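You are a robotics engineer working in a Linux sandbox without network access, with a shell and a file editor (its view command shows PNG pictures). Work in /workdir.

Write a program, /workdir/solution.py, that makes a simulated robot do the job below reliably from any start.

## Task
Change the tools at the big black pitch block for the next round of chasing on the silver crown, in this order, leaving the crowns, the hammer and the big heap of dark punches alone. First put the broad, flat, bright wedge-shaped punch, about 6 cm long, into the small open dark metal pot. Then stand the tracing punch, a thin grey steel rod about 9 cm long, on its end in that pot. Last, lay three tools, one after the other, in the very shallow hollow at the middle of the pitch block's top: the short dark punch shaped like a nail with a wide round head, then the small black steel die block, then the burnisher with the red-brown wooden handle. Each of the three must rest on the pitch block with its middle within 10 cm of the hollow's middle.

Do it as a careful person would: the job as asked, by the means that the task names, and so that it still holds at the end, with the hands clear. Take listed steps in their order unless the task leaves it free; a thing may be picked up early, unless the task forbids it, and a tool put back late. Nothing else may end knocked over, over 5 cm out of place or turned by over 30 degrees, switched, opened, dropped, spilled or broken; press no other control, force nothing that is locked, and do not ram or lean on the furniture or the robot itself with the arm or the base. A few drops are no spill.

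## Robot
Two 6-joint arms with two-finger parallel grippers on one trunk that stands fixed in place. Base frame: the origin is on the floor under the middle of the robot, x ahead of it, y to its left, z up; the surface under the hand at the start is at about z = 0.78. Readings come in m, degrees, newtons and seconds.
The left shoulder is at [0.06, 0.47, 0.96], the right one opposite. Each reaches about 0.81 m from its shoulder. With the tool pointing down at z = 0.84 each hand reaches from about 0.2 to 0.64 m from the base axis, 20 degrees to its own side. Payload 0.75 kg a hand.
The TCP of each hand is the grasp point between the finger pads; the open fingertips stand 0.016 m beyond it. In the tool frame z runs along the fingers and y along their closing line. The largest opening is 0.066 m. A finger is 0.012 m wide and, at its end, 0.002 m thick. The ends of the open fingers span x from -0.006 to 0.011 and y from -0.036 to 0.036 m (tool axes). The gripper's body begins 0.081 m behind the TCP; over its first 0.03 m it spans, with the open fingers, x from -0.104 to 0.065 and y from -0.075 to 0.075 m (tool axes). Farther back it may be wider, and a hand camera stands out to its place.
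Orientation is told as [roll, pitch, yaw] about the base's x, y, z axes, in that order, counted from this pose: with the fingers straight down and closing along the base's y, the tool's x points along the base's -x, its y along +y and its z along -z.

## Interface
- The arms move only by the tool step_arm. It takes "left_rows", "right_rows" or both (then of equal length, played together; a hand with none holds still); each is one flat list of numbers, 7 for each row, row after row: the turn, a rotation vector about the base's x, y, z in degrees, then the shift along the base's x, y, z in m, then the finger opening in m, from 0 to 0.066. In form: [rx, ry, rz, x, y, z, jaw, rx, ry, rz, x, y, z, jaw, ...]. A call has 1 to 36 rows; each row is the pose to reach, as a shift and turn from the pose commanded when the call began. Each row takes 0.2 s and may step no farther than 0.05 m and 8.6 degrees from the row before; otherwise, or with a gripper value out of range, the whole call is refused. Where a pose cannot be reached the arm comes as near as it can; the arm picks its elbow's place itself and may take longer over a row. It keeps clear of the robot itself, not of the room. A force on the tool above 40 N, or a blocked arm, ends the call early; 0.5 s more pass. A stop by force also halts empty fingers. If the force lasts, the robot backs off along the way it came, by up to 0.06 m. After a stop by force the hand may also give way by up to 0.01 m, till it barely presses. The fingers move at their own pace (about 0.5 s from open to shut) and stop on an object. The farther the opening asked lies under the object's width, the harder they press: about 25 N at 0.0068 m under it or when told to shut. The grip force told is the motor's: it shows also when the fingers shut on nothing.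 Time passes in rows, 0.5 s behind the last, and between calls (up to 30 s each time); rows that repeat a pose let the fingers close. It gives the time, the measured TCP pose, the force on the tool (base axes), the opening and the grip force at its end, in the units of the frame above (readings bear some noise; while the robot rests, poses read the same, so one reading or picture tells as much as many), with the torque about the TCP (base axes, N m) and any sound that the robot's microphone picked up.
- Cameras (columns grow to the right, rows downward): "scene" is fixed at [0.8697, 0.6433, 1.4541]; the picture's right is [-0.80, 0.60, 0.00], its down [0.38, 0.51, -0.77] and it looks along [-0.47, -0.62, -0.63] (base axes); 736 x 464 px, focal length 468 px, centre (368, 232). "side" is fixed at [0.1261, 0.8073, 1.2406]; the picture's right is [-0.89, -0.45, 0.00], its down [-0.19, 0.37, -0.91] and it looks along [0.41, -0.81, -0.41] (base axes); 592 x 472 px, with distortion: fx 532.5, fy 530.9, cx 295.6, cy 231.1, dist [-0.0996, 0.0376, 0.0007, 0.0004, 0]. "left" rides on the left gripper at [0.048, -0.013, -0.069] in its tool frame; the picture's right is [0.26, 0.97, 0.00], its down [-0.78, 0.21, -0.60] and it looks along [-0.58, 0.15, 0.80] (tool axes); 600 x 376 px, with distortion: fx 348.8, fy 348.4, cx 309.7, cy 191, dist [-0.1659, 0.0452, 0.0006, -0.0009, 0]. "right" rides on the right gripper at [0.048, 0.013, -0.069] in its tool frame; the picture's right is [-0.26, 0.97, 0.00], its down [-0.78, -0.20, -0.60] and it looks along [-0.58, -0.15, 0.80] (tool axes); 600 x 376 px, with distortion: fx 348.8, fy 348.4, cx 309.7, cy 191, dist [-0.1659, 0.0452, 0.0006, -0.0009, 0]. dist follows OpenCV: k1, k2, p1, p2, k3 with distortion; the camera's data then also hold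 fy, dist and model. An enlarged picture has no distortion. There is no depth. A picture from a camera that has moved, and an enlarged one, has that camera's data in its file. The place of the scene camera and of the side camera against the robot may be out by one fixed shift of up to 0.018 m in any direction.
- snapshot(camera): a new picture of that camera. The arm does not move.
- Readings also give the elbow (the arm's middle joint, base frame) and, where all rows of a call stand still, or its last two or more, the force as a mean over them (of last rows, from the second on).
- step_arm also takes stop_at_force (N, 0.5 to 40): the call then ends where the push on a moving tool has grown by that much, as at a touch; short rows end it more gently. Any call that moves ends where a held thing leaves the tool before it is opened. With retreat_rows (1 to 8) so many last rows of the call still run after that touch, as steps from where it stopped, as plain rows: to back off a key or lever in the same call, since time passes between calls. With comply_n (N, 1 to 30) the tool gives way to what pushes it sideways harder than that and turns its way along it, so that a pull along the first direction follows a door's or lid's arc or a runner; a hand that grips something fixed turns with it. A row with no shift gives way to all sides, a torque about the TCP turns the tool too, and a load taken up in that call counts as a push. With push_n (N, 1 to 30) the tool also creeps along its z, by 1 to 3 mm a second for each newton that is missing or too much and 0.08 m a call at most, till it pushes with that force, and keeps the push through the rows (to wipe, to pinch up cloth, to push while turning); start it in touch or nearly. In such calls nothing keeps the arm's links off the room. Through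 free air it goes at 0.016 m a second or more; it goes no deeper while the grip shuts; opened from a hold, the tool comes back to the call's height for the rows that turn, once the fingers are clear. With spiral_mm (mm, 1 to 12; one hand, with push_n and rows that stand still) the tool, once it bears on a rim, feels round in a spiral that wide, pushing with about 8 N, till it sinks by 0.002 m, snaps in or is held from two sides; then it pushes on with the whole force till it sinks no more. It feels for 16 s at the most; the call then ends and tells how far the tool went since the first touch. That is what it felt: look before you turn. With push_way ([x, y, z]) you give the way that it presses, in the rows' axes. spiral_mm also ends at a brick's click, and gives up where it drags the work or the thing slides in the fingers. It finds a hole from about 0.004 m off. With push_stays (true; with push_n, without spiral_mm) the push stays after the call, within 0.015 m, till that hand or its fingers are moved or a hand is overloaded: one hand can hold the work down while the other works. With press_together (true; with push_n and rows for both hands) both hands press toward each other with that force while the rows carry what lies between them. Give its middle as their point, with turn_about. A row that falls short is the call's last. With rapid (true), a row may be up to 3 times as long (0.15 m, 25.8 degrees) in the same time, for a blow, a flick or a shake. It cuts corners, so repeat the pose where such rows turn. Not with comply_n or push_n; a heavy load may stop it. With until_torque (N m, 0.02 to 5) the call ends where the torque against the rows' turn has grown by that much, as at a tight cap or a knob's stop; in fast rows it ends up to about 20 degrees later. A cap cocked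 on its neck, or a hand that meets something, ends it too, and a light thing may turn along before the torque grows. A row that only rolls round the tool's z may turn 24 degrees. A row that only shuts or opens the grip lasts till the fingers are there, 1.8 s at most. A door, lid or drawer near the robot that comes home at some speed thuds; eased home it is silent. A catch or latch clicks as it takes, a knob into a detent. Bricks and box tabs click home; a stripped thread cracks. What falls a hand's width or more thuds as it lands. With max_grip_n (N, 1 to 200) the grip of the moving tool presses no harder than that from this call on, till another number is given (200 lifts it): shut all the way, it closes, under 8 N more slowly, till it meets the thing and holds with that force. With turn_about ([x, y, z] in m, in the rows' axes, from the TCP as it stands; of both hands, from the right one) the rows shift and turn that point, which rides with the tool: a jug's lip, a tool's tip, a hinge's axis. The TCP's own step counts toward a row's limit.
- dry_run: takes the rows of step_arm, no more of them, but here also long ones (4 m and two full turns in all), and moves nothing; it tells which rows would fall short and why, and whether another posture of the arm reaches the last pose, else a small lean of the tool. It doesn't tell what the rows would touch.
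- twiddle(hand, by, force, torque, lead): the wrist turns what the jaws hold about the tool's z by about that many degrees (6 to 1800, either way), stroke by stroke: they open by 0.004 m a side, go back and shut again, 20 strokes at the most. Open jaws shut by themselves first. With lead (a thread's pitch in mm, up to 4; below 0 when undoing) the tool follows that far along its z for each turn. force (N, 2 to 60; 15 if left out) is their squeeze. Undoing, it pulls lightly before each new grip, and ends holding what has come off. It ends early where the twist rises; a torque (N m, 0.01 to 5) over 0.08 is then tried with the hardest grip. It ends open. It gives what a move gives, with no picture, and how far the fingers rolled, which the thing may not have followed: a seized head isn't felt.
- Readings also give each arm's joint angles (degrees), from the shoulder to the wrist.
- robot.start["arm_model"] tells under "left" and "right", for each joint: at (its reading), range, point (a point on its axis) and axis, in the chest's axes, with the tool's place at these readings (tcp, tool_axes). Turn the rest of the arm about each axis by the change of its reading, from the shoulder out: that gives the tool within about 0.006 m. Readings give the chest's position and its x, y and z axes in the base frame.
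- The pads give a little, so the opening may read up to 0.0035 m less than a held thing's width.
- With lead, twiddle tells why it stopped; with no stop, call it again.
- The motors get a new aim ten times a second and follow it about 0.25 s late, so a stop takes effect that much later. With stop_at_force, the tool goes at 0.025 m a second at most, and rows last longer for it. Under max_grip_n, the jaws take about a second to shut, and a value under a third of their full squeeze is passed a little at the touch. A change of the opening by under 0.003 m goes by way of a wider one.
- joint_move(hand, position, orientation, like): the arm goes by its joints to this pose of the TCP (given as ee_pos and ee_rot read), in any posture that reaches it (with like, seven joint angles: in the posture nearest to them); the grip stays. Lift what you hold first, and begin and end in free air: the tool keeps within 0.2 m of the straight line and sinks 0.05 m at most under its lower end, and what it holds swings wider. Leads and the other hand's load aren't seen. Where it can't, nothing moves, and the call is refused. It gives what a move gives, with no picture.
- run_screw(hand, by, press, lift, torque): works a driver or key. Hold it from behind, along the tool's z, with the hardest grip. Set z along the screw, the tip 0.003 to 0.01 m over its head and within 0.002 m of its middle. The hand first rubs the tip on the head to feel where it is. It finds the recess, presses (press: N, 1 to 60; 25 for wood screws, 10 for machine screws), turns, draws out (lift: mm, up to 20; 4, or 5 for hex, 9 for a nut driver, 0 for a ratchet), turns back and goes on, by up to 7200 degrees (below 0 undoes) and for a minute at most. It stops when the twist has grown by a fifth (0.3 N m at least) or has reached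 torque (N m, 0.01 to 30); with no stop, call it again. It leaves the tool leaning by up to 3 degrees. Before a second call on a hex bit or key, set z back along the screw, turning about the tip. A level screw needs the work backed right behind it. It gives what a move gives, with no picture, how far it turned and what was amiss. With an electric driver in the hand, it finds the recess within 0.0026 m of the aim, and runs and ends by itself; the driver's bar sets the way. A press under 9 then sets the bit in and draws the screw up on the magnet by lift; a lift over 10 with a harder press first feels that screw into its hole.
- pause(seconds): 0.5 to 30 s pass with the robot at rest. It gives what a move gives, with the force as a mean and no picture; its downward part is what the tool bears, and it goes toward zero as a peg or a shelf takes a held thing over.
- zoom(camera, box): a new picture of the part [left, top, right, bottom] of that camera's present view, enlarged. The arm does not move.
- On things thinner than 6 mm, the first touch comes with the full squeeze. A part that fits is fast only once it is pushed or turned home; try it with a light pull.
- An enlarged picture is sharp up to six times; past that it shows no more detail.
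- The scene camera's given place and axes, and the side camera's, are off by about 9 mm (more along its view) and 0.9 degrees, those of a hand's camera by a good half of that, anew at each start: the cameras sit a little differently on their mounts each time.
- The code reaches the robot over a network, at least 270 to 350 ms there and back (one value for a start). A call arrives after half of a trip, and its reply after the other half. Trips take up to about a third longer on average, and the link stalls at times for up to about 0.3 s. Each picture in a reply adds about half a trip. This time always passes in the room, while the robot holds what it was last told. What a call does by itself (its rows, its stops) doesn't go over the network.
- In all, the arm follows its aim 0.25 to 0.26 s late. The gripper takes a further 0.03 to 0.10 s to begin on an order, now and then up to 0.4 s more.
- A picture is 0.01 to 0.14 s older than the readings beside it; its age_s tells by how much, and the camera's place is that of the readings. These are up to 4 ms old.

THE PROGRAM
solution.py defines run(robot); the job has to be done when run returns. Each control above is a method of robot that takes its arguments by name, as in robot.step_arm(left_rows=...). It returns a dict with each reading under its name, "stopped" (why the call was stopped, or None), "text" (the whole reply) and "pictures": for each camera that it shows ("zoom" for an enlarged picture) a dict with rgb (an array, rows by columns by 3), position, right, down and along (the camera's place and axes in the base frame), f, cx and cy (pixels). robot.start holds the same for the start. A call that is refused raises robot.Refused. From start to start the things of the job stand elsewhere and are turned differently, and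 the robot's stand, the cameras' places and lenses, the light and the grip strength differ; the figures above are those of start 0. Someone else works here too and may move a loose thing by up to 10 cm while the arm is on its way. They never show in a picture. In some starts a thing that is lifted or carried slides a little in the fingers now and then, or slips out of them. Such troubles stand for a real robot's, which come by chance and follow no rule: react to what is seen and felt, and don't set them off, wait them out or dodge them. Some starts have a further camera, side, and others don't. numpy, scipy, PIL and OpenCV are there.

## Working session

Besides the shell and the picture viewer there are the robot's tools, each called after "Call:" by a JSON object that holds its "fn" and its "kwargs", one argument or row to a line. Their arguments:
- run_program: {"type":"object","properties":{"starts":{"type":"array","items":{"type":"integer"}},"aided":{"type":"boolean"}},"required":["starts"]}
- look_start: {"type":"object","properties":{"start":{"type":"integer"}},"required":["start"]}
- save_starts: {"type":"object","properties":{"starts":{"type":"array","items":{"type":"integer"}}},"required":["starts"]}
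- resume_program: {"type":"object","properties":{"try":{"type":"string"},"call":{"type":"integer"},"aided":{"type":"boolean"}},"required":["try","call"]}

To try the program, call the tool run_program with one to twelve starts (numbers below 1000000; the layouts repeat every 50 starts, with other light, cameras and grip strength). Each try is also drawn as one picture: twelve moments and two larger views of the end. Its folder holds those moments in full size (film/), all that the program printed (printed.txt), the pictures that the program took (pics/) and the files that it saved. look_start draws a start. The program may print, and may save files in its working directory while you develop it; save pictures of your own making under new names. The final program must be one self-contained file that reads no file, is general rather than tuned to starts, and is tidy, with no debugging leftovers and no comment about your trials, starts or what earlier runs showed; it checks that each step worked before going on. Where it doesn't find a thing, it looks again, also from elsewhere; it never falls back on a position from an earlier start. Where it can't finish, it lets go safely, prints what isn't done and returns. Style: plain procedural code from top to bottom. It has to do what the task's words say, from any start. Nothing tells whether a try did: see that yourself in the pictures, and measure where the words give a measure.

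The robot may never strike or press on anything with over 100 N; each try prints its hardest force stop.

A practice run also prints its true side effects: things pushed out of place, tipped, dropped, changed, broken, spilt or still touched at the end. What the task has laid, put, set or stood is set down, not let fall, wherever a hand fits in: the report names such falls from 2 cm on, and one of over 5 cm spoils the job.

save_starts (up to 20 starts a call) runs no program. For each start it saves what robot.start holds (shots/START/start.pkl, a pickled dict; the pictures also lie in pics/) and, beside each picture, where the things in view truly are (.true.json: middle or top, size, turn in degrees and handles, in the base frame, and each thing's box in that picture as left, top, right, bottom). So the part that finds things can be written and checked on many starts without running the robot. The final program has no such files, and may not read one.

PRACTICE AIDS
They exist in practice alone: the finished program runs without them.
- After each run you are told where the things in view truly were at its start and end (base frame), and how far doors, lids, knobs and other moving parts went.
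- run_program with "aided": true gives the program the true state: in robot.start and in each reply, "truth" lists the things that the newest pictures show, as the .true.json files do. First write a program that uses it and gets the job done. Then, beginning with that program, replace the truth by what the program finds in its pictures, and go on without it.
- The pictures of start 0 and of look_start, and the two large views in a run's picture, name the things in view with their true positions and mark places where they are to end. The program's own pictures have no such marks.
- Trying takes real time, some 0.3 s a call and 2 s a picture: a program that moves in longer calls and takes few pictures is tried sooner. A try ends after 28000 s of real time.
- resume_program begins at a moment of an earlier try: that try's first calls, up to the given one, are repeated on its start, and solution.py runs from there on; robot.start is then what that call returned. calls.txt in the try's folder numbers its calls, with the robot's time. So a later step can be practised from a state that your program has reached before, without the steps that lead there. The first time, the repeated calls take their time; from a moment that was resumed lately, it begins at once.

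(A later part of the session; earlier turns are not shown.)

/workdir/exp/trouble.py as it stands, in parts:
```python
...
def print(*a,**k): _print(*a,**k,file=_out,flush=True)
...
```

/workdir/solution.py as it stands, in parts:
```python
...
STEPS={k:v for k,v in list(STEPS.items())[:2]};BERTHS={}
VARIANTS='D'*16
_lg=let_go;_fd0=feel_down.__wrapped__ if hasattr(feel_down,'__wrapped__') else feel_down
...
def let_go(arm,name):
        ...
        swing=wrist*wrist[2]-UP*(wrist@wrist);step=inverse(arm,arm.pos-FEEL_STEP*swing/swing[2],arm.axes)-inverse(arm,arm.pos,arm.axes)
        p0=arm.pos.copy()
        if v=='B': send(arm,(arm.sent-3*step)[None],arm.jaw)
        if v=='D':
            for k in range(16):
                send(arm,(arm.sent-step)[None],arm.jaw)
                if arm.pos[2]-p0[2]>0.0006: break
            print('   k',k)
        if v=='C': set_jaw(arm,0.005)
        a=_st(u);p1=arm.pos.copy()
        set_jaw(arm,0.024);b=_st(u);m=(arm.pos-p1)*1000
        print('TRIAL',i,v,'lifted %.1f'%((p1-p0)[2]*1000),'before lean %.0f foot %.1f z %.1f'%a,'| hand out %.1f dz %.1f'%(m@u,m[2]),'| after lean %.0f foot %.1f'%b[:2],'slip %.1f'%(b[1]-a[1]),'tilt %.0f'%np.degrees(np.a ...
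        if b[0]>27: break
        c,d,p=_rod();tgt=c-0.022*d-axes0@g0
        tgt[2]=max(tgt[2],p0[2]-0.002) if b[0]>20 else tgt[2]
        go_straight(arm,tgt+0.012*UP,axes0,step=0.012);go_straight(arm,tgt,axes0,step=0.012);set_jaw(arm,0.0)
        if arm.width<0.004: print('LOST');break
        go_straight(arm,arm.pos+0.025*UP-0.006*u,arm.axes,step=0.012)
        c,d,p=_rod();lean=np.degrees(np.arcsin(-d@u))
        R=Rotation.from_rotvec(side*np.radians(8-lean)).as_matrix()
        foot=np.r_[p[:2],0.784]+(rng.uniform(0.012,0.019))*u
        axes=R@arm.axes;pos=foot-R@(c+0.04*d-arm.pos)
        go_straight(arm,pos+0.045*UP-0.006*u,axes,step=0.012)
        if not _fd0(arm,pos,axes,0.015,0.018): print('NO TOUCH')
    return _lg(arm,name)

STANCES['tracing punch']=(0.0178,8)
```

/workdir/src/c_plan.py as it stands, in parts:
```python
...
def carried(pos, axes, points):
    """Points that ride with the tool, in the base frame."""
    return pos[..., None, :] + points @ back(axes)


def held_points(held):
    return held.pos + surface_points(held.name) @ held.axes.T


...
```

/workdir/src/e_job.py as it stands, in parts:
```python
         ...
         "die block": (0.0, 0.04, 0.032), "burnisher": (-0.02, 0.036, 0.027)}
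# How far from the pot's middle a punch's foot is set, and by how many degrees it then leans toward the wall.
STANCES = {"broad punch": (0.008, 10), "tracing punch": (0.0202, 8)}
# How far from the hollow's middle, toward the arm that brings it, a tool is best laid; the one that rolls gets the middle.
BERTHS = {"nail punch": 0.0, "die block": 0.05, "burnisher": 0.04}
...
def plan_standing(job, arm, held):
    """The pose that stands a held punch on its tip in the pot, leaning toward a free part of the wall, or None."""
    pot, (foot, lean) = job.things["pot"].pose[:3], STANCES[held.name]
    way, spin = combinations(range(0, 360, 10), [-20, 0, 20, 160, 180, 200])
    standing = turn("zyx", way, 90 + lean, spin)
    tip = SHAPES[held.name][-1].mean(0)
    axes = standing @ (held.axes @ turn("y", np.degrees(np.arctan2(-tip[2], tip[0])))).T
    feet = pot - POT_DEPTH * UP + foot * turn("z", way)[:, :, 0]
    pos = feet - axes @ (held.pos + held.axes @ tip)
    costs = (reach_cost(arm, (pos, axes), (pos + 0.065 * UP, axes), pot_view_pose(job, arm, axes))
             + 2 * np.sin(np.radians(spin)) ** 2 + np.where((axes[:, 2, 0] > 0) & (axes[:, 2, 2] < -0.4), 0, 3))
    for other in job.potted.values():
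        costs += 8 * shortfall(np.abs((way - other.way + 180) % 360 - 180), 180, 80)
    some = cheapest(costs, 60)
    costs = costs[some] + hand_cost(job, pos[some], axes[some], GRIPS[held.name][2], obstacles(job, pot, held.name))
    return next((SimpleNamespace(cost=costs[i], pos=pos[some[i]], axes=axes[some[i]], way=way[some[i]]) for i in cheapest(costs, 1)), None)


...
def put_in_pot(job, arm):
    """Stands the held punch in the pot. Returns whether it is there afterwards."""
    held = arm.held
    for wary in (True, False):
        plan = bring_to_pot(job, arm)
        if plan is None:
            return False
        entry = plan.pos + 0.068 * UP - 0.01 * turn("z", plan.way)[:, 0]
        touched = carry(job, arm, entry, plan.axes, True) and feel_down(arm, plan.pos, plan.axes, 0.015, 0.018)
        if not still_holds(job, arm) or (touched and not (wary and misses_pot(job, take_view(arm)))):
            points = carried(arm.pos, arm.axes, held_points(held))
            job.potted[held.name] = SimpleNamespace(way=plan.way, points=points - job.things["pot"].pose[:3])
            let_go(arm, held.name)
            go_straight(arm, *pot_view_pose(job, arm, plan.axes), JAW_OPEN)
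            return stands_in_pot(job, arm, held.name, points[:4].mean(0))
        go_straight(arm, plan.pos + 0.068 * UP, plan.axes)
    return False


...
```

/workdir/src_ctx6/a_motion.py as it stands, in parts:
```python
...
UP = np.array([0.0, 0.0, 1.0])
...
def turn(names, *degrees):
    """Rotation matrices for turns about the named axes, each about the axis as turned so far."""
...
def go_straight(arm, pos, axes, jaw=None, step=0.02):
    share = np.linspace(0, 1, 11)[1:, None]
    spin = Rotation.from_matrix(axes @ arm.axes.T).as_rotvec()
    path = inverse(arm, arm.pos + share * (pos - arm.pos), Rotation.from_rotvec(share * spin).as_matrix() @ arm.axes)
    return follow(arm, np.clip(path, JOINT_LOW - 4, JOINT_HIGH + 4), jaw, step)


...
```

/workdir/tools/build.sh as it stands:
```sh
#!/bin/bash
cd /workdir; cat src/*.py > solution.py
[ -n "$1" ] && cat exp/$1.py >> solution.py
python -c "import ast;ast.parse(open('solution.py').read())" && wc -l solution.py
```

Call:
{"fn": "run_program", "kwargs": {
  "starts": [211,28,77,71,75,74,70,79],
  "aided": true
}}

```text
start 211: the program ran to its end; ended at 779 s after 543 calls; force stops 0; side effects: none; picture: runs/044_start211/film.png
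truly, at the start (base frame, m): broad punch middle [0.48, 0.08, 0.854], turned -90.0 degrees; punch pot middle [0.75, 0.406, 0.807], turned 85.0 degrees; tracing punch middle [0.44, -0.04, 0.854], turned -90.0 degrees; punch pot top [0.75, 0.406, 0.784], turned 85.0 degrees; doming punch middle [0.519, 0.316, 0.785], turned 68.0 degrees; pitch block hollow top [0.555, 0.022, 0.842], turned 90.0 degrees; steel die block middle [0.416, 0.325, 0.788], turned -87.0 degrees; burnisher middle [0.495, -0.398, 0.788], turned 177.0 degrees; pitch block middle [0.518, 0.023, 0.819], turned 90.0 degrees; silver offcut middle [0.544, 0.055, 0.843], turned 90.0 degrees
truly, at the end (base frame, m): broad punch middle [0.743, 0.404, 0.812], turned -175.0 degrees; punch pot middle [0.73, 0.403, 0.807], turned 80.0 degrees; tracing punch middle [0.709, 0.394, 0.823], turned 18.0 degrees; punch pot top [0.73, 0.403, 0.784], turned 80.0 degrees; doming punch middle [0.519, 0.316, 0.785], turned 68.0 degrees; pitch block hollow top [0.555, 0.022, 0.842], turned 90.0 degrees; steel die block middle [0.416, 0.325, 0.788], turned -87.0 degrees; burnisher middle [0.495, -0.398, 0.788], turned 177.0 degrees; scale tare button middle [0.594, 0.535, 0.799], slid to -0.0 (shut 0.0, open 0.002)
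truly, parts that move: scale tare button slides from 0 (shut) to 2 (open) mm: -0 at the start, -0 to -0 on the way, -0 at the end; far left upper drawer slides from 0 (shut) to 340 (open) mm: 0 at the start, 0 to 0 on the way, 0 at the end; middle left upper drawer slides from 0 (shut) to 340 (open) mm: 0 at the start, 0 to 0 on the way, 0 at the end

start 28: the program ran to its end; ended at 251 s after 120 calls; force stops 0; side effects: none; picture: runs/044_start28/film.png
truly, at the start (base frame, m): broad punch middle [0.43, 0.08, 0.854], turned -90.0 degrees; punch pot middle [0.552, 0.431, 0.807], turned 144.0 degrees; tracing punch middle [0.39, -0.04, 0.854], turned -90.0 degrees; punch pot top [0.552, 0.431, 0.784], turned 144.0 degrees; doming punch middle [0.375, 0.345, 0.785], turned 143.0 degrees; pitch block hollow top [0.505, 0.022, 0.842], turned 90.0 degrees; steel die block middle [0.356, 0.417, 0.788], turned 151.0 degrees; burnisher middle [0.602, -0.473, 0.788], turned -48.0 degrees; pitch block middle [0.468, 0.023, 0.819], turned 90.0 degrees; scale tare button middle [0.544, 0.535, 0.799], slid to -0.0 (shut 0.0, open 0.002); far left upper drawer middle [0.427, 0.395, 0.637], slid to 0.0 (shut 0.0, open 0.34); scale middle [0.63, 0.59, 0.789], turned -90.0 degrees
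truly, at the end (base frame, m): broad punch middle [0.561, 0.421, 0.812], turned 134.0 degrees; punch pot middle [0.552, 0.432, 0.807], turned 145.0 degrees; tracing punch middle [0.55, 0.434, 0.812], turned -117.0 degrees; punch pot top [0.552, 0.432, 0.784], turned 145.0 degrees; doming punch middle [0.375, 0.345, 0.785], turned 143.0 degrees; pitch block hollow top [0.505, 0.022, 0.842], turned 90.0 degrees; steel die block middle [0.356, 0.417, 0.788], turned 151.0 degrees; burnisher middle [0.602, -0.473, 0.788], turned -48.0 degrees; scale tare button middle [0.544, 0.535, 0.799], slid to -0.0 (shut 0.0, open 0.002); scale middle [0.63, 0.59, 0.789], turned -90.0 degrees; far left upper drawer middle [0.427, 0.395, 0.637], slid to 0.0 (shut 0.0, open 0.34)
truly, parts that move: scale tare button slides from 0 (shut) to 2 (open) mm: -0 at the start, -0 to -0 on the way, -0 at the end; far left upper drawer slides from 0 (shut) to 340 (open) mm: 0 at the start, 0 to 0 on the way, 0 at the end; middle left upper drawer slides from 0 (shut) to 340 (open) mm: 0 at the start, 0 to 0 on the way, 0 at the end; middle left lower drawer slides from 0 (shut) to 340 (open) mm: 0 at the start, 0 to 0 on the way, 0 at the end

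start 77: the program ran to its end; ended at 773 s after 517 calls; force stops 0; side effects: none; picture: runs/044_start77/film.png
truly, at the start (base frame, m): broad punch middle [0.48, 0.13, 0.854], turned -90.0 degrees; punch pot middle [0.733, 0.42, 0.807], turned 155.0 degrees; tracing punch middle [0.44, 0.01, 0.854], turned -90.0 degrees; punch pot top [0.733, 0.42, 0.784], turned 155.0 degrees; doming punch middle [0.481, 0.453, 0.785], turned 151.0 degrees; pitch block hollow top [0.555, 0.072, 0.842], turned 90.0 degrees; steel die block middle [0.371, 0.464, 0.788], turned -105.0 degrees; burnisher middle [0.737, -0.347, 0.788], turned -27.0 degrees; pitch block middle [0.518, 0.073, 0.819], turned 90.0 degrees
truly, at the end (base frame, m): broad punch middle [0.732, 0.414, 0.812], turned 142.0 degrees; punch pot middle [0.721, 0.423, 0.807], turned 156.0 degrees; tracing punch middle [0.704, 0.438, 0.823], turned -38.0 degrees; punch pot top [0.721, 0.423, 0.784], turned 156.0 degrees; doming punch middle [0.481, 0.453, 0.785], turned 151.0 degrees; pitch block hollow top [0.555, 0.072, 0.842], turned 90.0 degrees; steel die block middle [0.371, 0.464, 0.788], turned -105.0 degrees; burnisher middle [0.737, -0.347, 0.788], turned -27.0 degrees; scale tare button middle [0.594, 0.585, 0.799], slid to -0.0 (shut 0.0, open 0.002)
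truly, parts that move: scale tare button slides from 0 (shut) to 2 (open) mm: -0 at the start, -0 to -0 on the way, -0 at the end; far left upper drawer slides from 0 (shut) to 340 (open) mm: 0 at the start, 0 to 0 on the way, 0 at the end

start 71: the program ran to its end; ended at 329 s after 186 calls; force stops 0; side effects: none; picture: runs/044_start71/film.png
truly, at the start (base frame, m): broad punch middle [0.48, 0.08, 0.854], turned -90.0 degrees; punch pot middle [0.639, 0.397, 0.807], turned 36.0 degrees; tracing punch middle [0.44, -0.04, 0.854], turned -90.0 degrees; punch pot top [0.639, 0.397, 0.784], turned 36.0 degrees; doming punch middle [0.541, 0.383, 0.785], turned 129.0 degrees; pitch block hollow top [0.555, 0.022, 0.842], turned 90.0 degrees; steel die block middle [0.369, 0.332, 0.788], turned -142.0 degrees; burnisher middle [0.655, -0.431, 0.788], turned -70.0 degrees; pitch block middle [0.518, 0.023, 0.819], turned 90.0 degrees; silver offcut middle [0.544, 0.055, 0.843], turned 90.0 degrees; scale tare button middle [0.594, 0.535, 0.799], slid to -0.0 (shut 0.0, open 0.002)
truly, at the end (base frame, m): broad punch middle [0.649, 0.385, 0.814], turned 129.0 degrees; punch pot middle [0.638, 0.399, 0.807], turned 37.0 degrees; tracing punch middle [0.627, 0.41, 0.818], turned -53.0 degrees; punch pot top [0.637, 0.399, 0.784], turned 37.0 degrees; doming punch middle [0.541, 0.383, 0.785], turned 129.0 degrees; pitch block hollow top [0.555, 0.022, 0.842], turned 90.0 degrees; steel die block middle [0.369, 0.332, 0.788], turned -142.0 degrees; burnisher middle [0.655, -0.431, 0.788], turned -70.0 degrees; scale tare button middle [0.594, 0.535, 0.799], slid to -0.0 (shut 0.0, open 0.002)
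truly, parts that move: scale tare button slides from 0 (shut) to 2 (open) mm: -0 at the start, -0 to -0 on the way, -0 at the end

start 75: the program ran to its end; ended at 703 s after 467 calls; force stops 2, the hardest at 40 N; side effects: none; picture: runs/044_start75/film.png
truly, at the start (base frame, m): broad punch middle [0.48, 0.13, 0.854], turned -90.0 degrees; punch pot middle [0.759, 0.427, 0.807], turned -155.0 degrees; tracing punch middle [0.44, 0.01, 0.854], turned -90.0 degrees; punch pot top [0.759, 0.427, 0.784], turned -155.0 degrees; doming punch middle [0.412, 0.366, 0.785], turned -36.0 degrees; pitch block hollow top [0.555, 0.072, 0.842], turned 90.0 degrees; steel die block middle [0.387, 0.449, 0.788], turned 75.0 degrees; burnisher middle [0.528, -0.313, 0.788], turned 5.0 degrees; pitch block middle [0.518, 0.073, 0.819], turned 90.0 degrees; silver offcut middle [0.544, 0.105, 0.843], turned 90.0 degrees; scale tare button middle [0.594, 0.585, 0.799], slid to -0.0 (shut 0.0, open 0.002); middle left upper drawer middle [0.477, -0.125, 0.637], slid to 0.0 (shut 0.0, open 0.34)
truly, at the end (base frame, m): broad punch middle [0.736, 0.419, 0.814], turned -178.0 degrees; punch pot middle [0.718, 0.42, 0.807], turned -170.0 degrees; tracing punch middle [0.714, 0.419, 0.814], turned -52.0 degrees; punch pot top [0.718, 0.42, 0.784], turned -170.0 degrees; doming punch middle [0.412, 0.366, 0.785], turned -36.0 degrees; pitch block hollow top [0.555, 0.072, 0.842], turned 90.0 degrees; steel die block middle [0.387, 0.449, 0.788], turned 75.0 degrees; burnisher middle [0.528, -0.313, 0.788], turned 5.0 degrees; scale tare button middle [0.594, 0.585, 0.799], slid to -0.0 (shut 0.0, open 0.002); far left upper drawer middle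 [0.477, 0.445, 0.637], slid to 0.0 (shut 0.0, open 0.34)
truly, parts that move: scale tare button slides from 0 (shut) to 2 (open) mm: -0 at the start, -0 to -0 on the way, -0 at the end; middle left upper drawer slides from 0 (shut) to 340 (open) mm: 0 at the start, 0 to 0 on the way, 0 at the end; far left upper drawer slides from 0 (shut) to 340 (open) mm: 0 at the start, 0 to 0 on the way, 0 at the end

start 74: the program ran to its end; ended at 414 s after 256 calls; force stops 0; side effects: none; picture: runs/044_start74/film.png
truly, at the start (base frame, m): broad punch middle [0.43, 0.13, 0.854], turned -90.0 degrees; punch pot middle [0.459, 0.485, 0.807], turned 108.0 degrees; tracing punch middle [0.39, 0.01, 0.854], turned -90.0 degrees; punch pot top [0.459, 0.485, 0.784], turned 108.0 degrees; doming punch middle [0.405, 0.384, 0.785], turned -113.0 degrees; pitch block hollow top [0.505, 0.072, 0.842], turned 90.0 degrees; steel die block middle [0.313, 0.407, 0.788], turned 41.0 degrees; burnisher middle [0.464, -0.325, 0.788], turned -86.0 degrees; pitch block middle [0.468, 0.073, 0.819], turned 90.0 degrees; silver offcut middle [0.494, 0.105, 0.843], turned 90.0 degrees; scale tare button middle [0.544, 0.585, 0.799], slid to -0.0 (shut 0.0, open 0.002); middle left upper drawer middle [0.427, -0.125, 0.637], slid to 0.0 (shut 0.0, open 0.34)
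truly, at the end (base frame, m): broad punch middle [0.475, 0.476, 0.815], turned 154.0 degrees; punch pot middle [0.457, 0.487, 0.807], turned 108.0 degrees; tracing punch middle [0.45, 0.487, 0.813], turned -75.0 degrees; punch pot top [0.457, 0.487, 0.784], turned 108.0 degrees; doming punch middle [0.405, 0.384, 0.785], turned -113.0 degrees; pitch block hollow top [0.505, 0.072, 0.842], turned 90.0 degrees; steel die block middle [0.313, 0.407, 0.788], turned 41.0 degrees; burnisher middle [0.464, -0.325, 0.788], turned -86.0 degrees; scale tare button middle [0.544, 0.585, 0.799], slid to -0.0 (shut 0.0, open 0.002); far left upper drawer middle [0.427, 0.445, 0.637], slid to 0.0 (shut 0.0, open 0.34); scale middle [0.63, 0.64, 0.789], turned -90.0 degrees
truly, parts that move: scale tare button slides from 0 (shut) to 2 (open) mm: -0 at the start, -0 to -0 on the way, -0 at the end; middle left upper drawer slides from 0 (shut) to 340 (open) mm: 0 at the start, 0 to 0 on the way, 0 at the end; far left upper drawer slides from 0 (shut) to 340 (open) mm: 0 at the start, 0 to 0 on the way, 0 at the end; far left lower drawer slides from 0 (shut) to 340 (open) mm: 0 at the start, 0 to 0 on the way, 0 at the end; middle left lower drawer slides from 0 (shut) to 340 (open) mm: 0 at the start, 0 to 0 on the way, 0 at the end

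start 70: the program ran to its end; ended at 260 s after 137 calls; force stops 0; side effects: none; picture: runs/044_start70/film.png
truly, at the start (base frame, m): broad punch middle [0.43, 0.13, 0.854], turned -90.0 degrees; punch pot middle [0.555, 0.481, 0.807], turned 70.0 degrees; tracing punch middle [0.39, 0.01, 0.854], turned -90.0 degrees; punch pot top [0.555, 0.481, 0.784], turned 70.0 degrees; doming punch middle [0.429, 0.38, 0.785], turned -115.0 degrees; pitch block hollow top [0.505, 0.072, 0.842], turned 90.0 degrees; steel die block middle [0.347, 0.396, 0.788], turned -111.0 degrees; burnisher middle [0.475, -0.328, 0.788], turned 111.0 degrees; pitch block middle [0.468, 0.073, 0.819], turned 90.0 degrees; silver offcut middle [0.494, 0.105, 0.843], turned 90.0 degrees; scale tare button middle [0.544, 0.585, 0.799], slid to -0.0 (shut 0.0, open 0.002)
truly, at the end (base frame, m): broad punch middle [0.569, 0.468, 0.814], turned 142.0 degrees; punch pot middle [0.554, 0.48, 0.807], turned 69.0 degrees; tracing punch middle [0.543, 0.488, 0.817], turned -22.0 degrees; punch pot top [0.554, 0.48, 0.784], turned 69.0 degrees; doming punch middle [0.429, 0.38, 0.785], turned -115.0 degrees; pitch block hollow top [0.505, 0.072, 0.842], turned 90.0 degrees; steel die block middle [0.347, 0.396, 0.788], turned -111.0 degrees; burnisher middle [0.475, -0.328, 0.788], turned 111.0 degrees; scale tare button middle [0.544, 0.585, 0.799], slid to -0.0 (shut 0.0, open 0.002); scale middle [0.63, 0.64, 0.789], turned -90.0 degrees
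truly, parts that move: scale tare button slides from 0 (shut) to 2 (open) mm: -0 at the start, -0 to -0 on the way, -0 at the end

start 79: the program ran to its end; ended at 306 s after 174 calls; force stops 0; side effects: none; picture: runs/044_start79/film.png
truly, at the start (base frame, m): broad punch middle [0.43, 0.13, 0.854], turned -90.0 degrees; punch pot middle [0.591, 0.485, 0.807], turned 54.0 degrees; tracing punch middle [0.39, 0.01, 0.854], turned -90.0 degrees; punch pot top [0.591, 0.485, 0.784], turned 54.0 degrees; doming punch middle [0.489, 0.441, 0.785], turned -162.0 degrees; pitch block hollow top [0.505, 0.072, 0.842], turned 90.0 degrees; steel die block middle [0.333, 0.467, 0.788], turned -180.0 degrees; burnisher middle [0.449, -0.326, 0.788], turned -93.0 degrees; pitch block middle [0.468, 0.073, 0.819], turned 90.0 degrees; silver offcut middle [0.494, 0.105, 0.843], turned 90.0 degrees; scale tare button middle [0.544, 0.585, 0.799], slid to -0.0 (shut 0.0, open 0.002); middle left upper drawer middle [0.427, -0.125, 0.637], slid to 0.0 (shut 0.0, open 0.34)
truly, at the end (base frame, m): broad punch middle [0.598, 0.469, 0.814], turned 117.0 degrees; punch pot middle [0.591, 0.485, 0.807], turned 55.0 degrees; tracing punch middle [0.587, 0.488, 0.812], turned -116.0 degrees; punch pot top [0.591, 0.485, 0.784], turned 55.0 degrees; doming punch middle [0.489, 0.441, 0.785], turned -162.0 degrees; pitch block hollow top [0.505, 0.072, 0.842], turned 90.0 degrees; steel die block middle [0.333, 0.467, 0.788], turned -180.0 degrees; burnisher middle [0.449, -0.326, 0.788], turned -93.0 degrees; scale tare button middle [0.544, 0.585, 0.799], slid to -0.0 (shut 0.0, open 0.002); scale middle [0.63, 0.64, 0.789], turned -90.0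 degrees
truly, parts that move: scale tare button slides from 0 (shut) to 2 (open) mm: -0 at the start, -0 to -0 on the way, -0 at the end; middle left upper drawer slides from 0 (shut) to 340 (open) mm: 0 at the start, 0 to 0 on the way, 0 at the end
```

```bash
cd /workdir && cat > tools/rel.py <<'EOF'
import re,sys,numpy as np
A=[]
for r in sys.argv[1:]:
    L=open(r+'/trace.txt').read()
    T=re.findall(r'TRIAL (\d+) (\w) lifted (\S+) before lean (\S+) foot (\S+) z (\S+) \| hand out (\S+) dz (\S+) \| after lean (\S+) foot (\S+) slip (\S+) tilt (\d+)',L)
    rows=[[float(x) for x in t[2:]] for t in T];A+=rows
    print(r[5:],len(T),'gap:after', ' '.join('%.0f:%.0f'%(26-x[2]-51*np.tan(np.radians(x[1])),x[6]) for x in rows),re.findall('LOST|NO TOUCH|Error.*',L))
    for t in T:
        if float(t[10])<-4: print('     ',t)
A=np.array(A);gap=26-A[:,2]-51*np.tan(np.radians(A[:,1]))
for lo,hi in((-9,0.5),(0.5,2),(2,4),(4,6),(6,20)):
    m=(gap>=lo)&(gap<hi)
    if m.any(): print('gap',lo,hi,'n',m.sum(),'after lean mean %.1f max %.0f'%(A[m,6].mean(),A[m,6].max()),'slip mean %.1f min %.1f'%(A[m,8].mean(),A[m,8].min()))
print('lifted',np.percentile(A[:,0],[5,50,95]),'foot z',np.percentile(A[:,3],[5,50,95]),'hand dz',np.percentile(A[:,5],[5,50,95]))
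EOF
python tools/rel.py runs/044*
```

```text
044_start211 16 gap:after -0:9 2:10 -0:7 2:11 4:14 -0:9 0:9 1:10 -0:9 1:13 -1:8 7:25 0:8 1:11 -1:7 -1:9 []
      ('11', 'D', '0.7', '8', '12.1', '784.4', '-0.4', '0.8', '25', '2.0', '-10.1', '46')
044_start28 1 gap:after 2:9 ['LOST']
044_start70 2 gap:after -1:5 3:35 []
      ('1', 'D', '0.7', '10', '13.7', '783.6', '0.0', '0.1', '35', '-9.2', '-22.9', '56')
044_start71 4 gap:after -0:7 1:9 -0:9 2:32 []
      ('3', 'D', '0.8', '9', '15.9', '784.5', '0.6', '0.2', '32', '-5.7', '-21.6', '52')
044_start74 8 gap:after -1:8 1:12 0:9 2:11 3:12 3:14 3:11 3:43 []
      ('7', 'D', '0.6', '9', '14.9', '784.5', '-0.1', '-0.2', '43', '-23.8', '-38.7', '42')
044_start75 14 gap:after -0:9 0:8 1:6 1:7 -0:9 -0:9 -0:6 0:4 -0:7 0:8 -0:10 0:7 0:-45 9:0 ['NO TOUCH', 'LOST']
      ('13', 'D', '1.0', '0', '16.9', '849.0', '0.2', '0.7', '0', '2.9', '-14.0', '94')
044_start77 16 gap:after 1:6 1:10 4:13 1:8 1:10 4:27 0:8 3:13 -0:7 -1:8 0:9 1:8 4:16 -0:7 1:15 4:16 []
      ('5', 'D', '0.8', '7', '15.9', '784.3', '0.5', '-0.7', '27', '-0.2', '-16.1', '53')
044_start79 3 gap:after 1:13 2:9 3:44 []
      ('2', 'D', '1.1', '10', '13.7', '785.6', '0.2', '1.1', '44', '-25.4', '-39.1', '41')
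gap -9 0.5 n 30 after lean mean 6.1 max 10 slip mean 0.1 min -0.9
gap 0.5 2 n 17 after lean mean 9.9 max 15 slip mean -0.1 min -3.3
gap 2 4 n 13 after lean mean 21.3 max 44 slip mean -11.1 min -39.1
gap 4 6 n 2 after lean mean 16.0 max 16 slip mean -3.2 min -4.0
gap 6 20 n 2 after lean mean 12.5 max 25 slip mean -12.1 min -14.0
lifted [0.6 0.7 2.3] foot z [784.215 784.5   786.685] hand dz [-1.455  0.1    1.47 ]
```

```bash
cd /workdir
python - <<'EOF'
s=open('exp/rel.py').read()
s=s.replace("VARIANTS='D'*16","VARIANTS='DPQ'*5")
s=s.replace("rng.uniform(0.012,0.019)","rng.uniform(0.019,0.025)")
s=s.replace("        if v=='C':","        if v=='P': go_straight(arm,arm.pos+0.004*u,arm.axes,step=0.003)\n        if v=='Q': go_straight(arm,arm.pos+0.004*u+0.001*UP,arm.axes,step=0.003)\n        if v=='C':")
s=s.replace("(0.0178,8)","(0.022,8)")
s=s.replace("+(rng.uniform(0.019,0.025))*u","+(rng.uniform(0.019,0.025)-(0.003 if VARIANTS[(i+1)%len(VARIANTS)]!='D' else 0))*u")
assert "-(0.003 if" in s
open('exp/rel.py','w').write(s)
t=open('tools/rel.py').read()
t=t.replace("A=[]","A=[];V=[]").replace("A+=rows","A+=rows;V+=[t[1] for t in T]").replace("'%.0f:%.0f'%(26-x[2]-51*np.tan(np.radians(x[1])),x[6]) for x in rows","'%s%.0f:%.0f'%(t[1],26-x[2]-51*np.tan(np.radians(x[1])),x[6]) for x,t in zip(rows,T)")
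t=t[:t.index('for lo,hi')]+'''V=np.array(V)
for v in sorted(set(V)):
    m=(V==v)&(A[:,3]<800);p=lambda x:np.percentile(x[m],[0,10,50,90,100]).round(1)
    print(v,m.sum(),'gap',p(gap),'slip',p(A[:,8]),'lifted',p(A[:,0]),'foot z',p(A[:,3]),'hand dz',p(A[:,5]),'after',p(A[:,6]))
'''
open('tools/rel.py','w').write(t)
EOF
tools/build.sh rel
```

```text
1332 solution.py
```

Call:
{"fn": "run_program", "kwargs": {
  "starts": [211,28,77,71,74,70,79],
  "aided": true
}}

```text
start 211: the program ran to its end; ended at 689 s after 432 calls; force stops 0; side effects: punch pot was pushed out of place; picture: runs/045_start211/film.png
truly, at the start (base frame, m): broad punch middle [0.48, 0.08, 0.854], turned -90.0 degrees; punch pot middle [0.75, 0.406, 0.807], turned 85.0 degrees; tracing punch middle [0.44, -0.04, 0.854], turned -90.0 degrees; punch pot top [0.75, 0.406, 0.784], turned 85.0 degrees; doming punch middle [0.519, 0.316, 0.785], turned 68.0 degrees; pitch block hollow top [0.555, 0.022, 0.842], turned 90.0 degrees; steel die block middle [0.416, 0.325, 0.788], turned -87.0 degrees; burnisher middle [0.495, -0.398, 0.788], turned 177.0 degrees; pitch block middle [0.518, 0.023, 0.819], turned 90.0 degrees; silver offcut middle [0.544, 0.055, 0.843], turned 90.0 degrees
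truly, at the end (base frame, m): broad punch middle [0.718, 0.429, 0.812], turned 157.0 degrees; punch pot middle [0.706, 0.433, 0.807], turned 83.0 degrees; tracing punch middle [0.686, 0.447, 0.823], turned -32.0 degrees; punch pot top [0.706, 0.433, 0.784], turned 83.0 degrees; doming punch middle [0.519, 0.316, 0.785], turned 68.0 degrees; pitch block hollow top [0.555, 0.022, 0.842], turned 90.0 degrees; steel die block middle [0.416, 0.325, 0.788], turned -87.0 degrees; burnisher middle [0.495, -0.398, 0.788], turned 177.0 degrees; scale tare button middle [0.594, 0.535, 0.799], slid to -0.0 (shut 0.0, open 0.002)
truly, parts that move: scale tare button slides from 0 (shut) to 2 (open) mm: -0 at the start, -0 to -0 on the way, -0 at the end; far left upper drawer slides from 0 (shut) to 340 (open) mm: 0 at the start, 0 to 0 on the way, 0 at the end; middle left upper drawer slides from 0 (shut) to 340 (open) mm: 0 at the start, 0 to 0 on the way, 0 at the end

start 28: the program ran to its end; ended at 672 s after 413 calls; force stops 0; side effects: punch pot was pushed out of place; picture: runs/045_start28/film.png
truly, at the start (base frame, m): broad punch middle [0.43, 0.08, 0.854], turned -90.0 degrees; punch pot middle [0.552, 0.431, 0.807], turned 144.0 degrees; tracing punch middle [0.39, -0.04, 0.854], turned -90.0 degrees; punch pot top [0.552, 0.431, 0.784], turned 144.0 degrees; doming punch middle [0.375, 0.345, 0.785], turned 143.0 degrees; pitch block hollow top [0.505, 0.022, 0.842], turned 90.0 degrees; steel die block middle [0.356, 0.417, 0.788], turned 151.0 degrees; burnisher middle [0.602, -0.473, 0.788], turned -48.0 degrees; pitch block middle [0.468, 0.023, 0.819], turned 90.0 degrees; scale tare button middle [0.544, 0.535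, 0.799], slid to -0.0 (shut 0.0, open 0.002); far left upper drawer middle [0.427, 0.395, 0.637], slid to 0.0 (shut 0.0, open 0.34); scale middle [0.63, 0.59, 0.789], turned -90.0 degrees
truly, at the end (base frame, m): broad punch middle [0.508, 0.465, 0.812], turned 143.0 degrees; punch pot middle [0.497, 0.474, 0.807], turned 154.0 degrees; tracing punch middle [0.478, 0.49, 0.824], turned -38.0 degrees; punch pot top [0.497, 0.474, 0.784], turned 154.0 degrees; doming punch middle [0.375, 0.345, 0.785], turned 143.0 degrees; pitch block hollow top [0.505, 0.022, 0.842], turned 90.0 degrees; steel die block middle [0.356, 0.417, 0.788], turned 151.0 degrees; burnisher middle [0.602, -0.473, 0.788], turned -48.0 degrees; scale tare button middle [0.544, 0.535, 0.799], slid to -0.0 (shut 0.0, open 0.002); far left upper drawer middle [0.427, 0.395, 0.637], slid to 0.0 (shut 0.0, open 0.34); scale middle [0.63, 0.59, 0.789], turned -90.0 degrees
truly, parts that move: scale tare button slides from 0 (shut) to 2 (open) mm: -0 at the start, -0 to -0 on the way, -0 at the end; far left upper drawer slides from 0 (shut) to 340 (open) mm: 0 at the start, 0 to 0 on the way, 0 at the end; middle left upper drawer slides from 0 (shut) to 340 (open) mm: 0 at the start, 0 to 0 on the way, 0 at the end; middle left lower drawer slides from 0 (shut) to 340 (open) mm: 0 at the start, 0 to 0 on the way, 0 at the end

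start 77: the program ran to its end; ended at 701 s after 438 calls; force stops 0; side effects: punch pot was pushed out of place; picture: runs/045_start77/film.png
truly, at the start (base frame, m): broad punch middle [0.48, 0.13, 0.854], turned -90.0 degrees; punch pot middle [0.733, 0.42, 0.807], turned 155.0 degrees; tracing punch middle [0.44, 0.01, 0.854], turned -90.0 degrees; punch pot top [0.733, 0.42, 0.784], turned 155.0 degrees; doming punch middle [0.481, 0.453, 0.785], turned 151.0 degrees; pitch block hollow top [0.555, 0.072, 0.842], turned 90.0 degrees; steel die block middle [0.371, 0.464, 0.788], turned -105.0 degrees; burnisher middle [0.737, -0.347, 0.788], turned -27.0 degrees; pitch block middle [0.518, 0.073, 0.819], turned 90.0 degrees
truly, at the end (base frame, m): broad punch middle [0.698, 0.448, 0.812], turned 179.0 degrees; punch pot middle [0.684, 0.449, 0.807], turned 165.0 degrees; tracing punch middle [0.662, 0.46, 0.823], turned -28.0 degrees; punch pot top [0.684, 0.449, 0.784], turned 165.0 degrees; doming punch middle [0.481, 0.453, 0.785], turned 151.0 degrees; pitch block hollow top [0.555, 0.072, 0.842], turned 90.0 degrees; steel die block middle [0.371, 0.464, 0.788], turned -105.0 degrees; burnisher middle [0.737, -0.347, 0.788], turned -27.0 degrees; scale tare button middle [0.594, 0.585, 0.799], slid to -0.0 (shut 0.0, open 0.002)
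truly, parts that move: scale tare button slides from 0 (shut) to 2 (open) mm: -0 at the start, -0 to -0 on the way, -0 at the end; far left upper drawer slides from 0 (shut) to 340 (open) mm: 0 at the start, 0 to 0 on the way, 0 at the end

start 71: the program ran to its end; ended at 250 s after 127 calls; force stops 0; side effects: none; picture: runs/045_start71/film.png
truly, at the start (base frame, m): broad punch middle [0.48, 0.08, 0.854], turned -90.0 degrees; punch pot middle [0.639, 0.397, 0.807], turned 36.0 degrees; tracing punch middle [0.44, -0.04, 0.854], turned -90.0 degrees; punch pot top [0.639, 0.397, 0.784], turned 36.0 degrees; doming punch middle [0.541, 0.383, 0.785], turned 129.0 degrees; pitch block hollow top [0.555, 0.022, 0.842], turned 90.0 degrees; steel die block middle [0.369, 0.332, 0.788], turned -142.0 degrees; burnisher middle [0.655, -0.431, 0.788], turned -70.0 degrees; pitch block middle [0.518, 0.023, 0.819], turned 90.0 degrees; silver offcut middle [0.544, 0.055, 0.843], turned 90.0 degrees; scale tare button middle [0.594, 0.535, 0.799], slid to -0.0 (shut 0.0, open 0.002)
truly, at the end (base frame, m): broad punch middle [0.644, 0.394, 0.812], turned 146.0 degrees; punch pot middle [0.632, 0.402, 0.807], turned 38.0 degrees; tracing punch middle [0.624, 0.4, 0.813], turned -69.0 degrees; punch pot top [0.632, 0.402, 0.784], turned 38.0 degrees; doming punch middle [0.541, 0.383, 0.785], turned 129.0 degrees; pitch block hollow top [0.555, 0.022, 0.842], turned 90.0 degrees; steel die block middle [0.369, 0.332, 0.788], turned -142.0 degrees; burnisher middle [0.655, -0.431, 0.788], turned -70.0 degrees; scale tare button middle [0.594, 0.535, 0.799], slid to -0.0 (shut 0.0, open 0.002)
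truly, parts that move: scale tare button slides from 0 (shut) to 2 (open) mm: -0 at the start, -0 to -0 on the way, -0 at the end

start 74: the program ran to its end; ended at 387 s after 230 calls; force stops 0; side effects: none; picture: runs/045_start74/film.png
truly, at the start (base frame, m): broad punch middle [0.43, 0.13, 0.854], turned -90.0 degrees; punch pot middle [0.459, 0.485, 0.807], turned 108.0 degrees; tracing punch middle [0.39, 0.01, 0.854], turned -90.0 degrees; punch pot top [0.459, 0.485, 0.784], turned 108.0 degrees; doming punch middle [0.405, 0.384, 0.785], turned -113.0 degrees; pitch block hollow top [0.505, 0.072, 0.842], turned 90.0 degrees; steel die block middle [0.313, 0.407, 0.788], turned 41.0 degrees; burnisher middle [0.464, -0.325, 0.788], turned -86.0 degrees; pitch block middle [0.468, 0.073, 0.819], turned 90.0 degrees; silver offcut middle [0.494, 0.105, 0.843], turned 90.0 degrees; scale tare button middle [0.544, 0.585, 0.799], slid to -0.0 (shut 0.0, open 0.002); middle left upper drawer middle [0.427, -0.125, 0.637], slid to 0.0 (shut 0.0, open 0.34)
truly, at the end (base frame, m): broad punch middle [0.471, 0.48, 0.815], turned 135.0 degrees; punch pot middle [0.459, 0.499, 0.807], turned 113.0 degrees; tracing punch middle [0.456, 0.5, 0.812], turned -95.0 degrees; punch pot top [0.459, 0.499, 0.784], turned 113.0 degrees; doming punch middle [0.405, 0.384, 0.785], turned -113.0 degrees; pitch block hollow top [0.505, 0.072, 0.842], turned 90.0 degrees; steel die block middle [0.313, 0.407, 0.788], turned 41.0 degrees; burnisher middle [0.464, -0.325, 0.788], turned -86.0 degrees; scale tare button middle [0.544, 0.585, 0.799], slid to -0.0 (shut 0.0, open 0.002); far left upper drawer middle [0.427, 0.445, 0.637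], slid to 0.0 (shut 0.0, open 0.34); scale middle [0.63, 0.64, 0.789], turned -90.0 degrees
truly, parts that move: scale tare button slides from 0 (shut) to 2 (open) mm: -0 at the start, -0 to -0 on the way, -0 at the end; middle left upper drawer slides from 0 (shut) to 340 (open) mm: 0 at the start, 0 to 0 on the way, 0 at the end; far left upper drawer slides from 0 (shut) to 340 (open) mm: 0 at the start, 0 to 0 on the way, 0 at the end; far left lower drawer slides from 0 (shut) to 340 (open) mm: 0 at the start, 0 to 0 on the way, 0 at the end; middle left lower drawer slides from 0 (shut) to 340 (open) mm: 0 at the start, 0 to 0 on the way, 0 at the end

start 70: the program ran to its end; ended at 233 s after 120 calls; force stops 0; side effects: none; picture: runs/045_start70/film.png
truly, at the start (base frame, m): broad punch middle [0.43, 0.13, 0.854], turned -90.0 degrees; punch pot middle [0.555, 0.481, 0.807], turned 70.0 degrees; tracing punch middle [0.39, 0.01, 0.854], turned -90.0 degrees; punch pot top [0.555, 0.481, 0.784], turned 70.0 degrees; doming punch middle [0.429, 0.38, 0.785], turned -115.0 degrees; pitch block hollow top [0.505, 0.072, 0.842], turned 90.0 degrees; steel die block middle [0.347, 0.396, 0.788], turned -111.0 degrees; burnisher middle [0.475, -0.328, 0.788], turned 111.0 degrees; pitch block middle [0.468, 0.073, 0.819], turned 90.0 degrees; silver offcut middle [0.494, 0.105, 0.843], turned 90.0 degrees; scale tare button middle [0.544, 0.585, 0.799], slid to -0.0 (shut 0.0, open 0.002)
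truly, at the end (base frame, m): broad punch middle [0.559, 0.466, 0.814], turned 102.0 degrees; punch pot middle [0.555, 0.483, 0.807], turned 71.0 degrees; tracing punch middle [0.552, 0.498, 0.819], turned -86.0 degrees; punch pot top [0.555, 0.483, 0.784], turned 71.0 degrees; doming punch middle [0.429, 0.38, 0.785], turned -115.0 degrees; pitch block hollow top [0.505, 0.072, 0.842], turned 90.0 degrees; steel die block middle [0.347, 0.396, 0.788], turned -111.0 degrees; burnisher middle [0.475, -0.328, 0.788], turned 111.0 degrees; scale tare button middle [0.544, 0.585, 0.799], slid to -0.0 (shut 0.0, open 0.002); scale middle [0.63, 0.64, 0.789], turned -90.0 degrees
truly, parts that move: scale tare button slides from 0 (shut) to 2 (open) mm: -0 at the start, -0 to -0 on the way, -0 at the end

start 79: the program ran to its end; ended at 633 s after 413 calls; force stops 0; side effects: punch pot was pushed out of place; picture: runs/045_start79/film.png
truly, at the start (base frame, m): broad punch middle [0.43, 0.13, 0.854], turned -90.0 degrees; punch pot middle [0.591, 0.485, 0.807], turned 54.0 degrees; tracing punch middle [0.39, 0.01, 0.854], turned -90.0 degrees; punch pot top [0.591, 0.485, 0.784], turned 54.0 degrees; doming punch middle [0.489, 0.441, 0.785], turned -162.0 degrees; pitch block hollow top [0.505, 0.072, 0.842], turned 90.0 degrees; steel die block middle [0.333, 0.467, 0.788], turned -180.0 degrees; burnisher middle [0.449, -0.326, 0.788], turned -93.0 degrees; pitch block middle [0.468, 0.073, 0.819], turned 90.0 degrees; silver offcut middle [0.494, 0.105, 0.843], turned 90.0 degrees; scale tare button middle [0.544, 0.585, 0.799], slid to -0.0 (shut 0.0, open 0.002); middle left upper drawer middle [0.427, -0.125, 0.637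], slid to 0.0 (shut 0.0, open 0.34)
truly, at the end (base frame, m): broad punch middle [0.558, 0.504, 0.812], turned 161.0 degrees; punch pot middle [0.546, 0.509, 0.807], turned 60.0 degrees; tracing punch middle [0.525, 0.521, 0.823], turned -30.0 degrees; punch pot top [0.546, 0.509, 0.784], turned 60.0 degrees; doming punch middle [0.489, 0.441, 0.785], turned -162.0 degrees; pitch block hollow top [0.505, 0.072, 0.842], turned 90.0 degrees; steel die block middle [0.333, 0.467, 0.788], turned -180.0 degrees; burnisher middle [0.449, -0.326, 0.788], turned -93.0 degrees; scale tare button middle [0.544, 0.585, 0.799], slid to -0.0 (shut 0.0, open 0.002); scale middle [0.63, 0.64, 0.789], turned -90.0 degrees
truly, parts that move: scale tare button slides from 0 (shut) to 2 (open) mm: -0 at the start, -0 to -0 on the way, -0 at the end; middle left upper drawer slides from 0 (shut) to 340 (open) mm: 0 at the start, 0 to 0 on the way, 0 at the end
```

```bash
cd /workdir && python tools/rel.py runs/045*
```

```text
045_start211 15 gap:after D-0:11 P0:9 Q0:10 D-1:7 P1:10 Q0:10 D0:9 P-0:10 Q0:11 D1:9 P-1:10 Q-0:9 D-0:7 P-1:9 Q0:10 []
045_start28 15 gap:after D-0:6 P-0:10 Q0:8 D-1:9 P0:11 Q-0:9 D-0:8 P0:9 Q-0:7 D-0:8 P-1:9 Q0:9 D-0:8 P-1:9 Q-1:9 []
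045_start70 1 gap:after D1:31 []
      ('0', 'D', '0.8', '9', '16.9', '784.5', '0.1', '0.2', '31', '-5.6', '-22.4', '38')
045_start71 1 gap:after D1:37 []
      ('0', 'D', '2.0', '11', '15.3', '785.7', '1.2', '0.5', '37', '-19.5', '-34.7', '53')
045_start74 7 gap:after D0:9 P-0:10 Q-0:9 D0:11 P0:9 Q-1:9 D-1:44 []
      ('6', 'D', '2.0', '9', '18.5', '785.5', '0.5', '1.1', '44', '-26.3', '-44.7', '40')
045_start77 15 gap:after D0:9 P-0:10 Q1:10 D1:9 P-1:11 Q0:10 D-0:11 P1:9 Q-0:10 D0:8 P2:12 Q0:5 D-0:7 P1:12 Q-0:11 []
045_start79 15 gap:after D0:4 P0:9 Q-0:10 D-1:8 P-0:8 Q0:6 D-0:8 P-1:9 Q1:9 D-1:7 P0:10 Q-1:10 D-1:8 P-1:11 Q0:8 []
D 25 gap [-1.2 -0.7 -0.1  0.6  1. ] slip [-44.7 -14.7   0.    0.7   0.9] lifted [0.6 0.6 0.7 1.5 2. ] foot z [783.5 783.9 784.4 785.1 785.7] hand dz [-1.4 -1.1  0.   0.5  1.1] after [ 4.  7.  8. 23. 44.]
P 22 gap [-1.2 -0.8 -0.1  0.5  1.8] slip [-0.9 -0.4  0.   0.8  1.5] lifted [-0.5  0.   0.4  1.2  1.8] foot z [783.6 783.8 784.6 784.7 785.6] hand dz [-1.4 -0.9 -0.3  0.6  1.8] after [ 8.  9. 10. 11. 12.]
Q 22 gap [-0.8 -0.6  0.   0.3  0.8] slip [-1.2 -0.6  0.3  0.9  1.6] lifted [0.  0.3 0.8 2.6 2.9] foot z [784.4 784.5 784.6 786.6 786.6] hand dz [-1.5 -0.7 -0.   0.9  1.1] after [ 5.   7.1  9.  10.  11. ]
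```

```bash
cd /workdir
python - <<'EOF'
def sub(path, old, new):
    s = open(path).read()
    assert s.count(old) == 1, (path, old, s.count(old))
    open(path, 'w').write(s.replace(old, new))
p='src/e_job.py'
sub(p,'''# How far from the pot's middle a punch's foot is set, and by how many degrees it then leans toward the wall.
STANCES = {"broad punch": (0.008, 10), "tracing punch": (0.0202, 8)}
''','''# How far from the pot's middle a punch's foot is set, by how many degrees it leans toward the wall, and how far it is then
# slid that way. A rod that falls the last bit onto the rim skids on its tip, so it has to rest there before it is let go.
STANCES = {"broad punch": (0.008, 10, 0.0), "tracing punch": (0.0202, 8, 0.005)}
''')
sub(p,'''    pot, (foot, lean) = job''','''    pot, (foot, lean, _) = job''')
sub(p,'''        entry = plan.pos + 0.068 * UP - 0.01 * turn("z", plan.way)[:, 0]
''','''        to_wall = turn("z", plan.way)[:, 0]
        entry = plan.pos + 0.068 * UP - 0.01 * to_wall
''')
sub(p,'''            points = carried(arm.pos, arm.axes, held_points(held))
''','''            go_straight(arm, arm.pos + STANCES[held.name][2] * to_wall, arm.axes, step=0.003)
            points = carried(arm.pos, arm.axes, held_points(held))
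''')
s=open('exp/rel.py').read()
s=s.replace("VARIANTS='DPQ'*5","VARIANTS='A'+'P'*7").replace("arm.pos+0.004*u,arm.axes","arm.pos+0.005*u,arm.axes").replace("STANCES['tracing punch']=(0.022,8)","")
open('exp/rel.py','w').write(s)
EOF
tools/build.sh rel
```

```text
1335 solution.py
```

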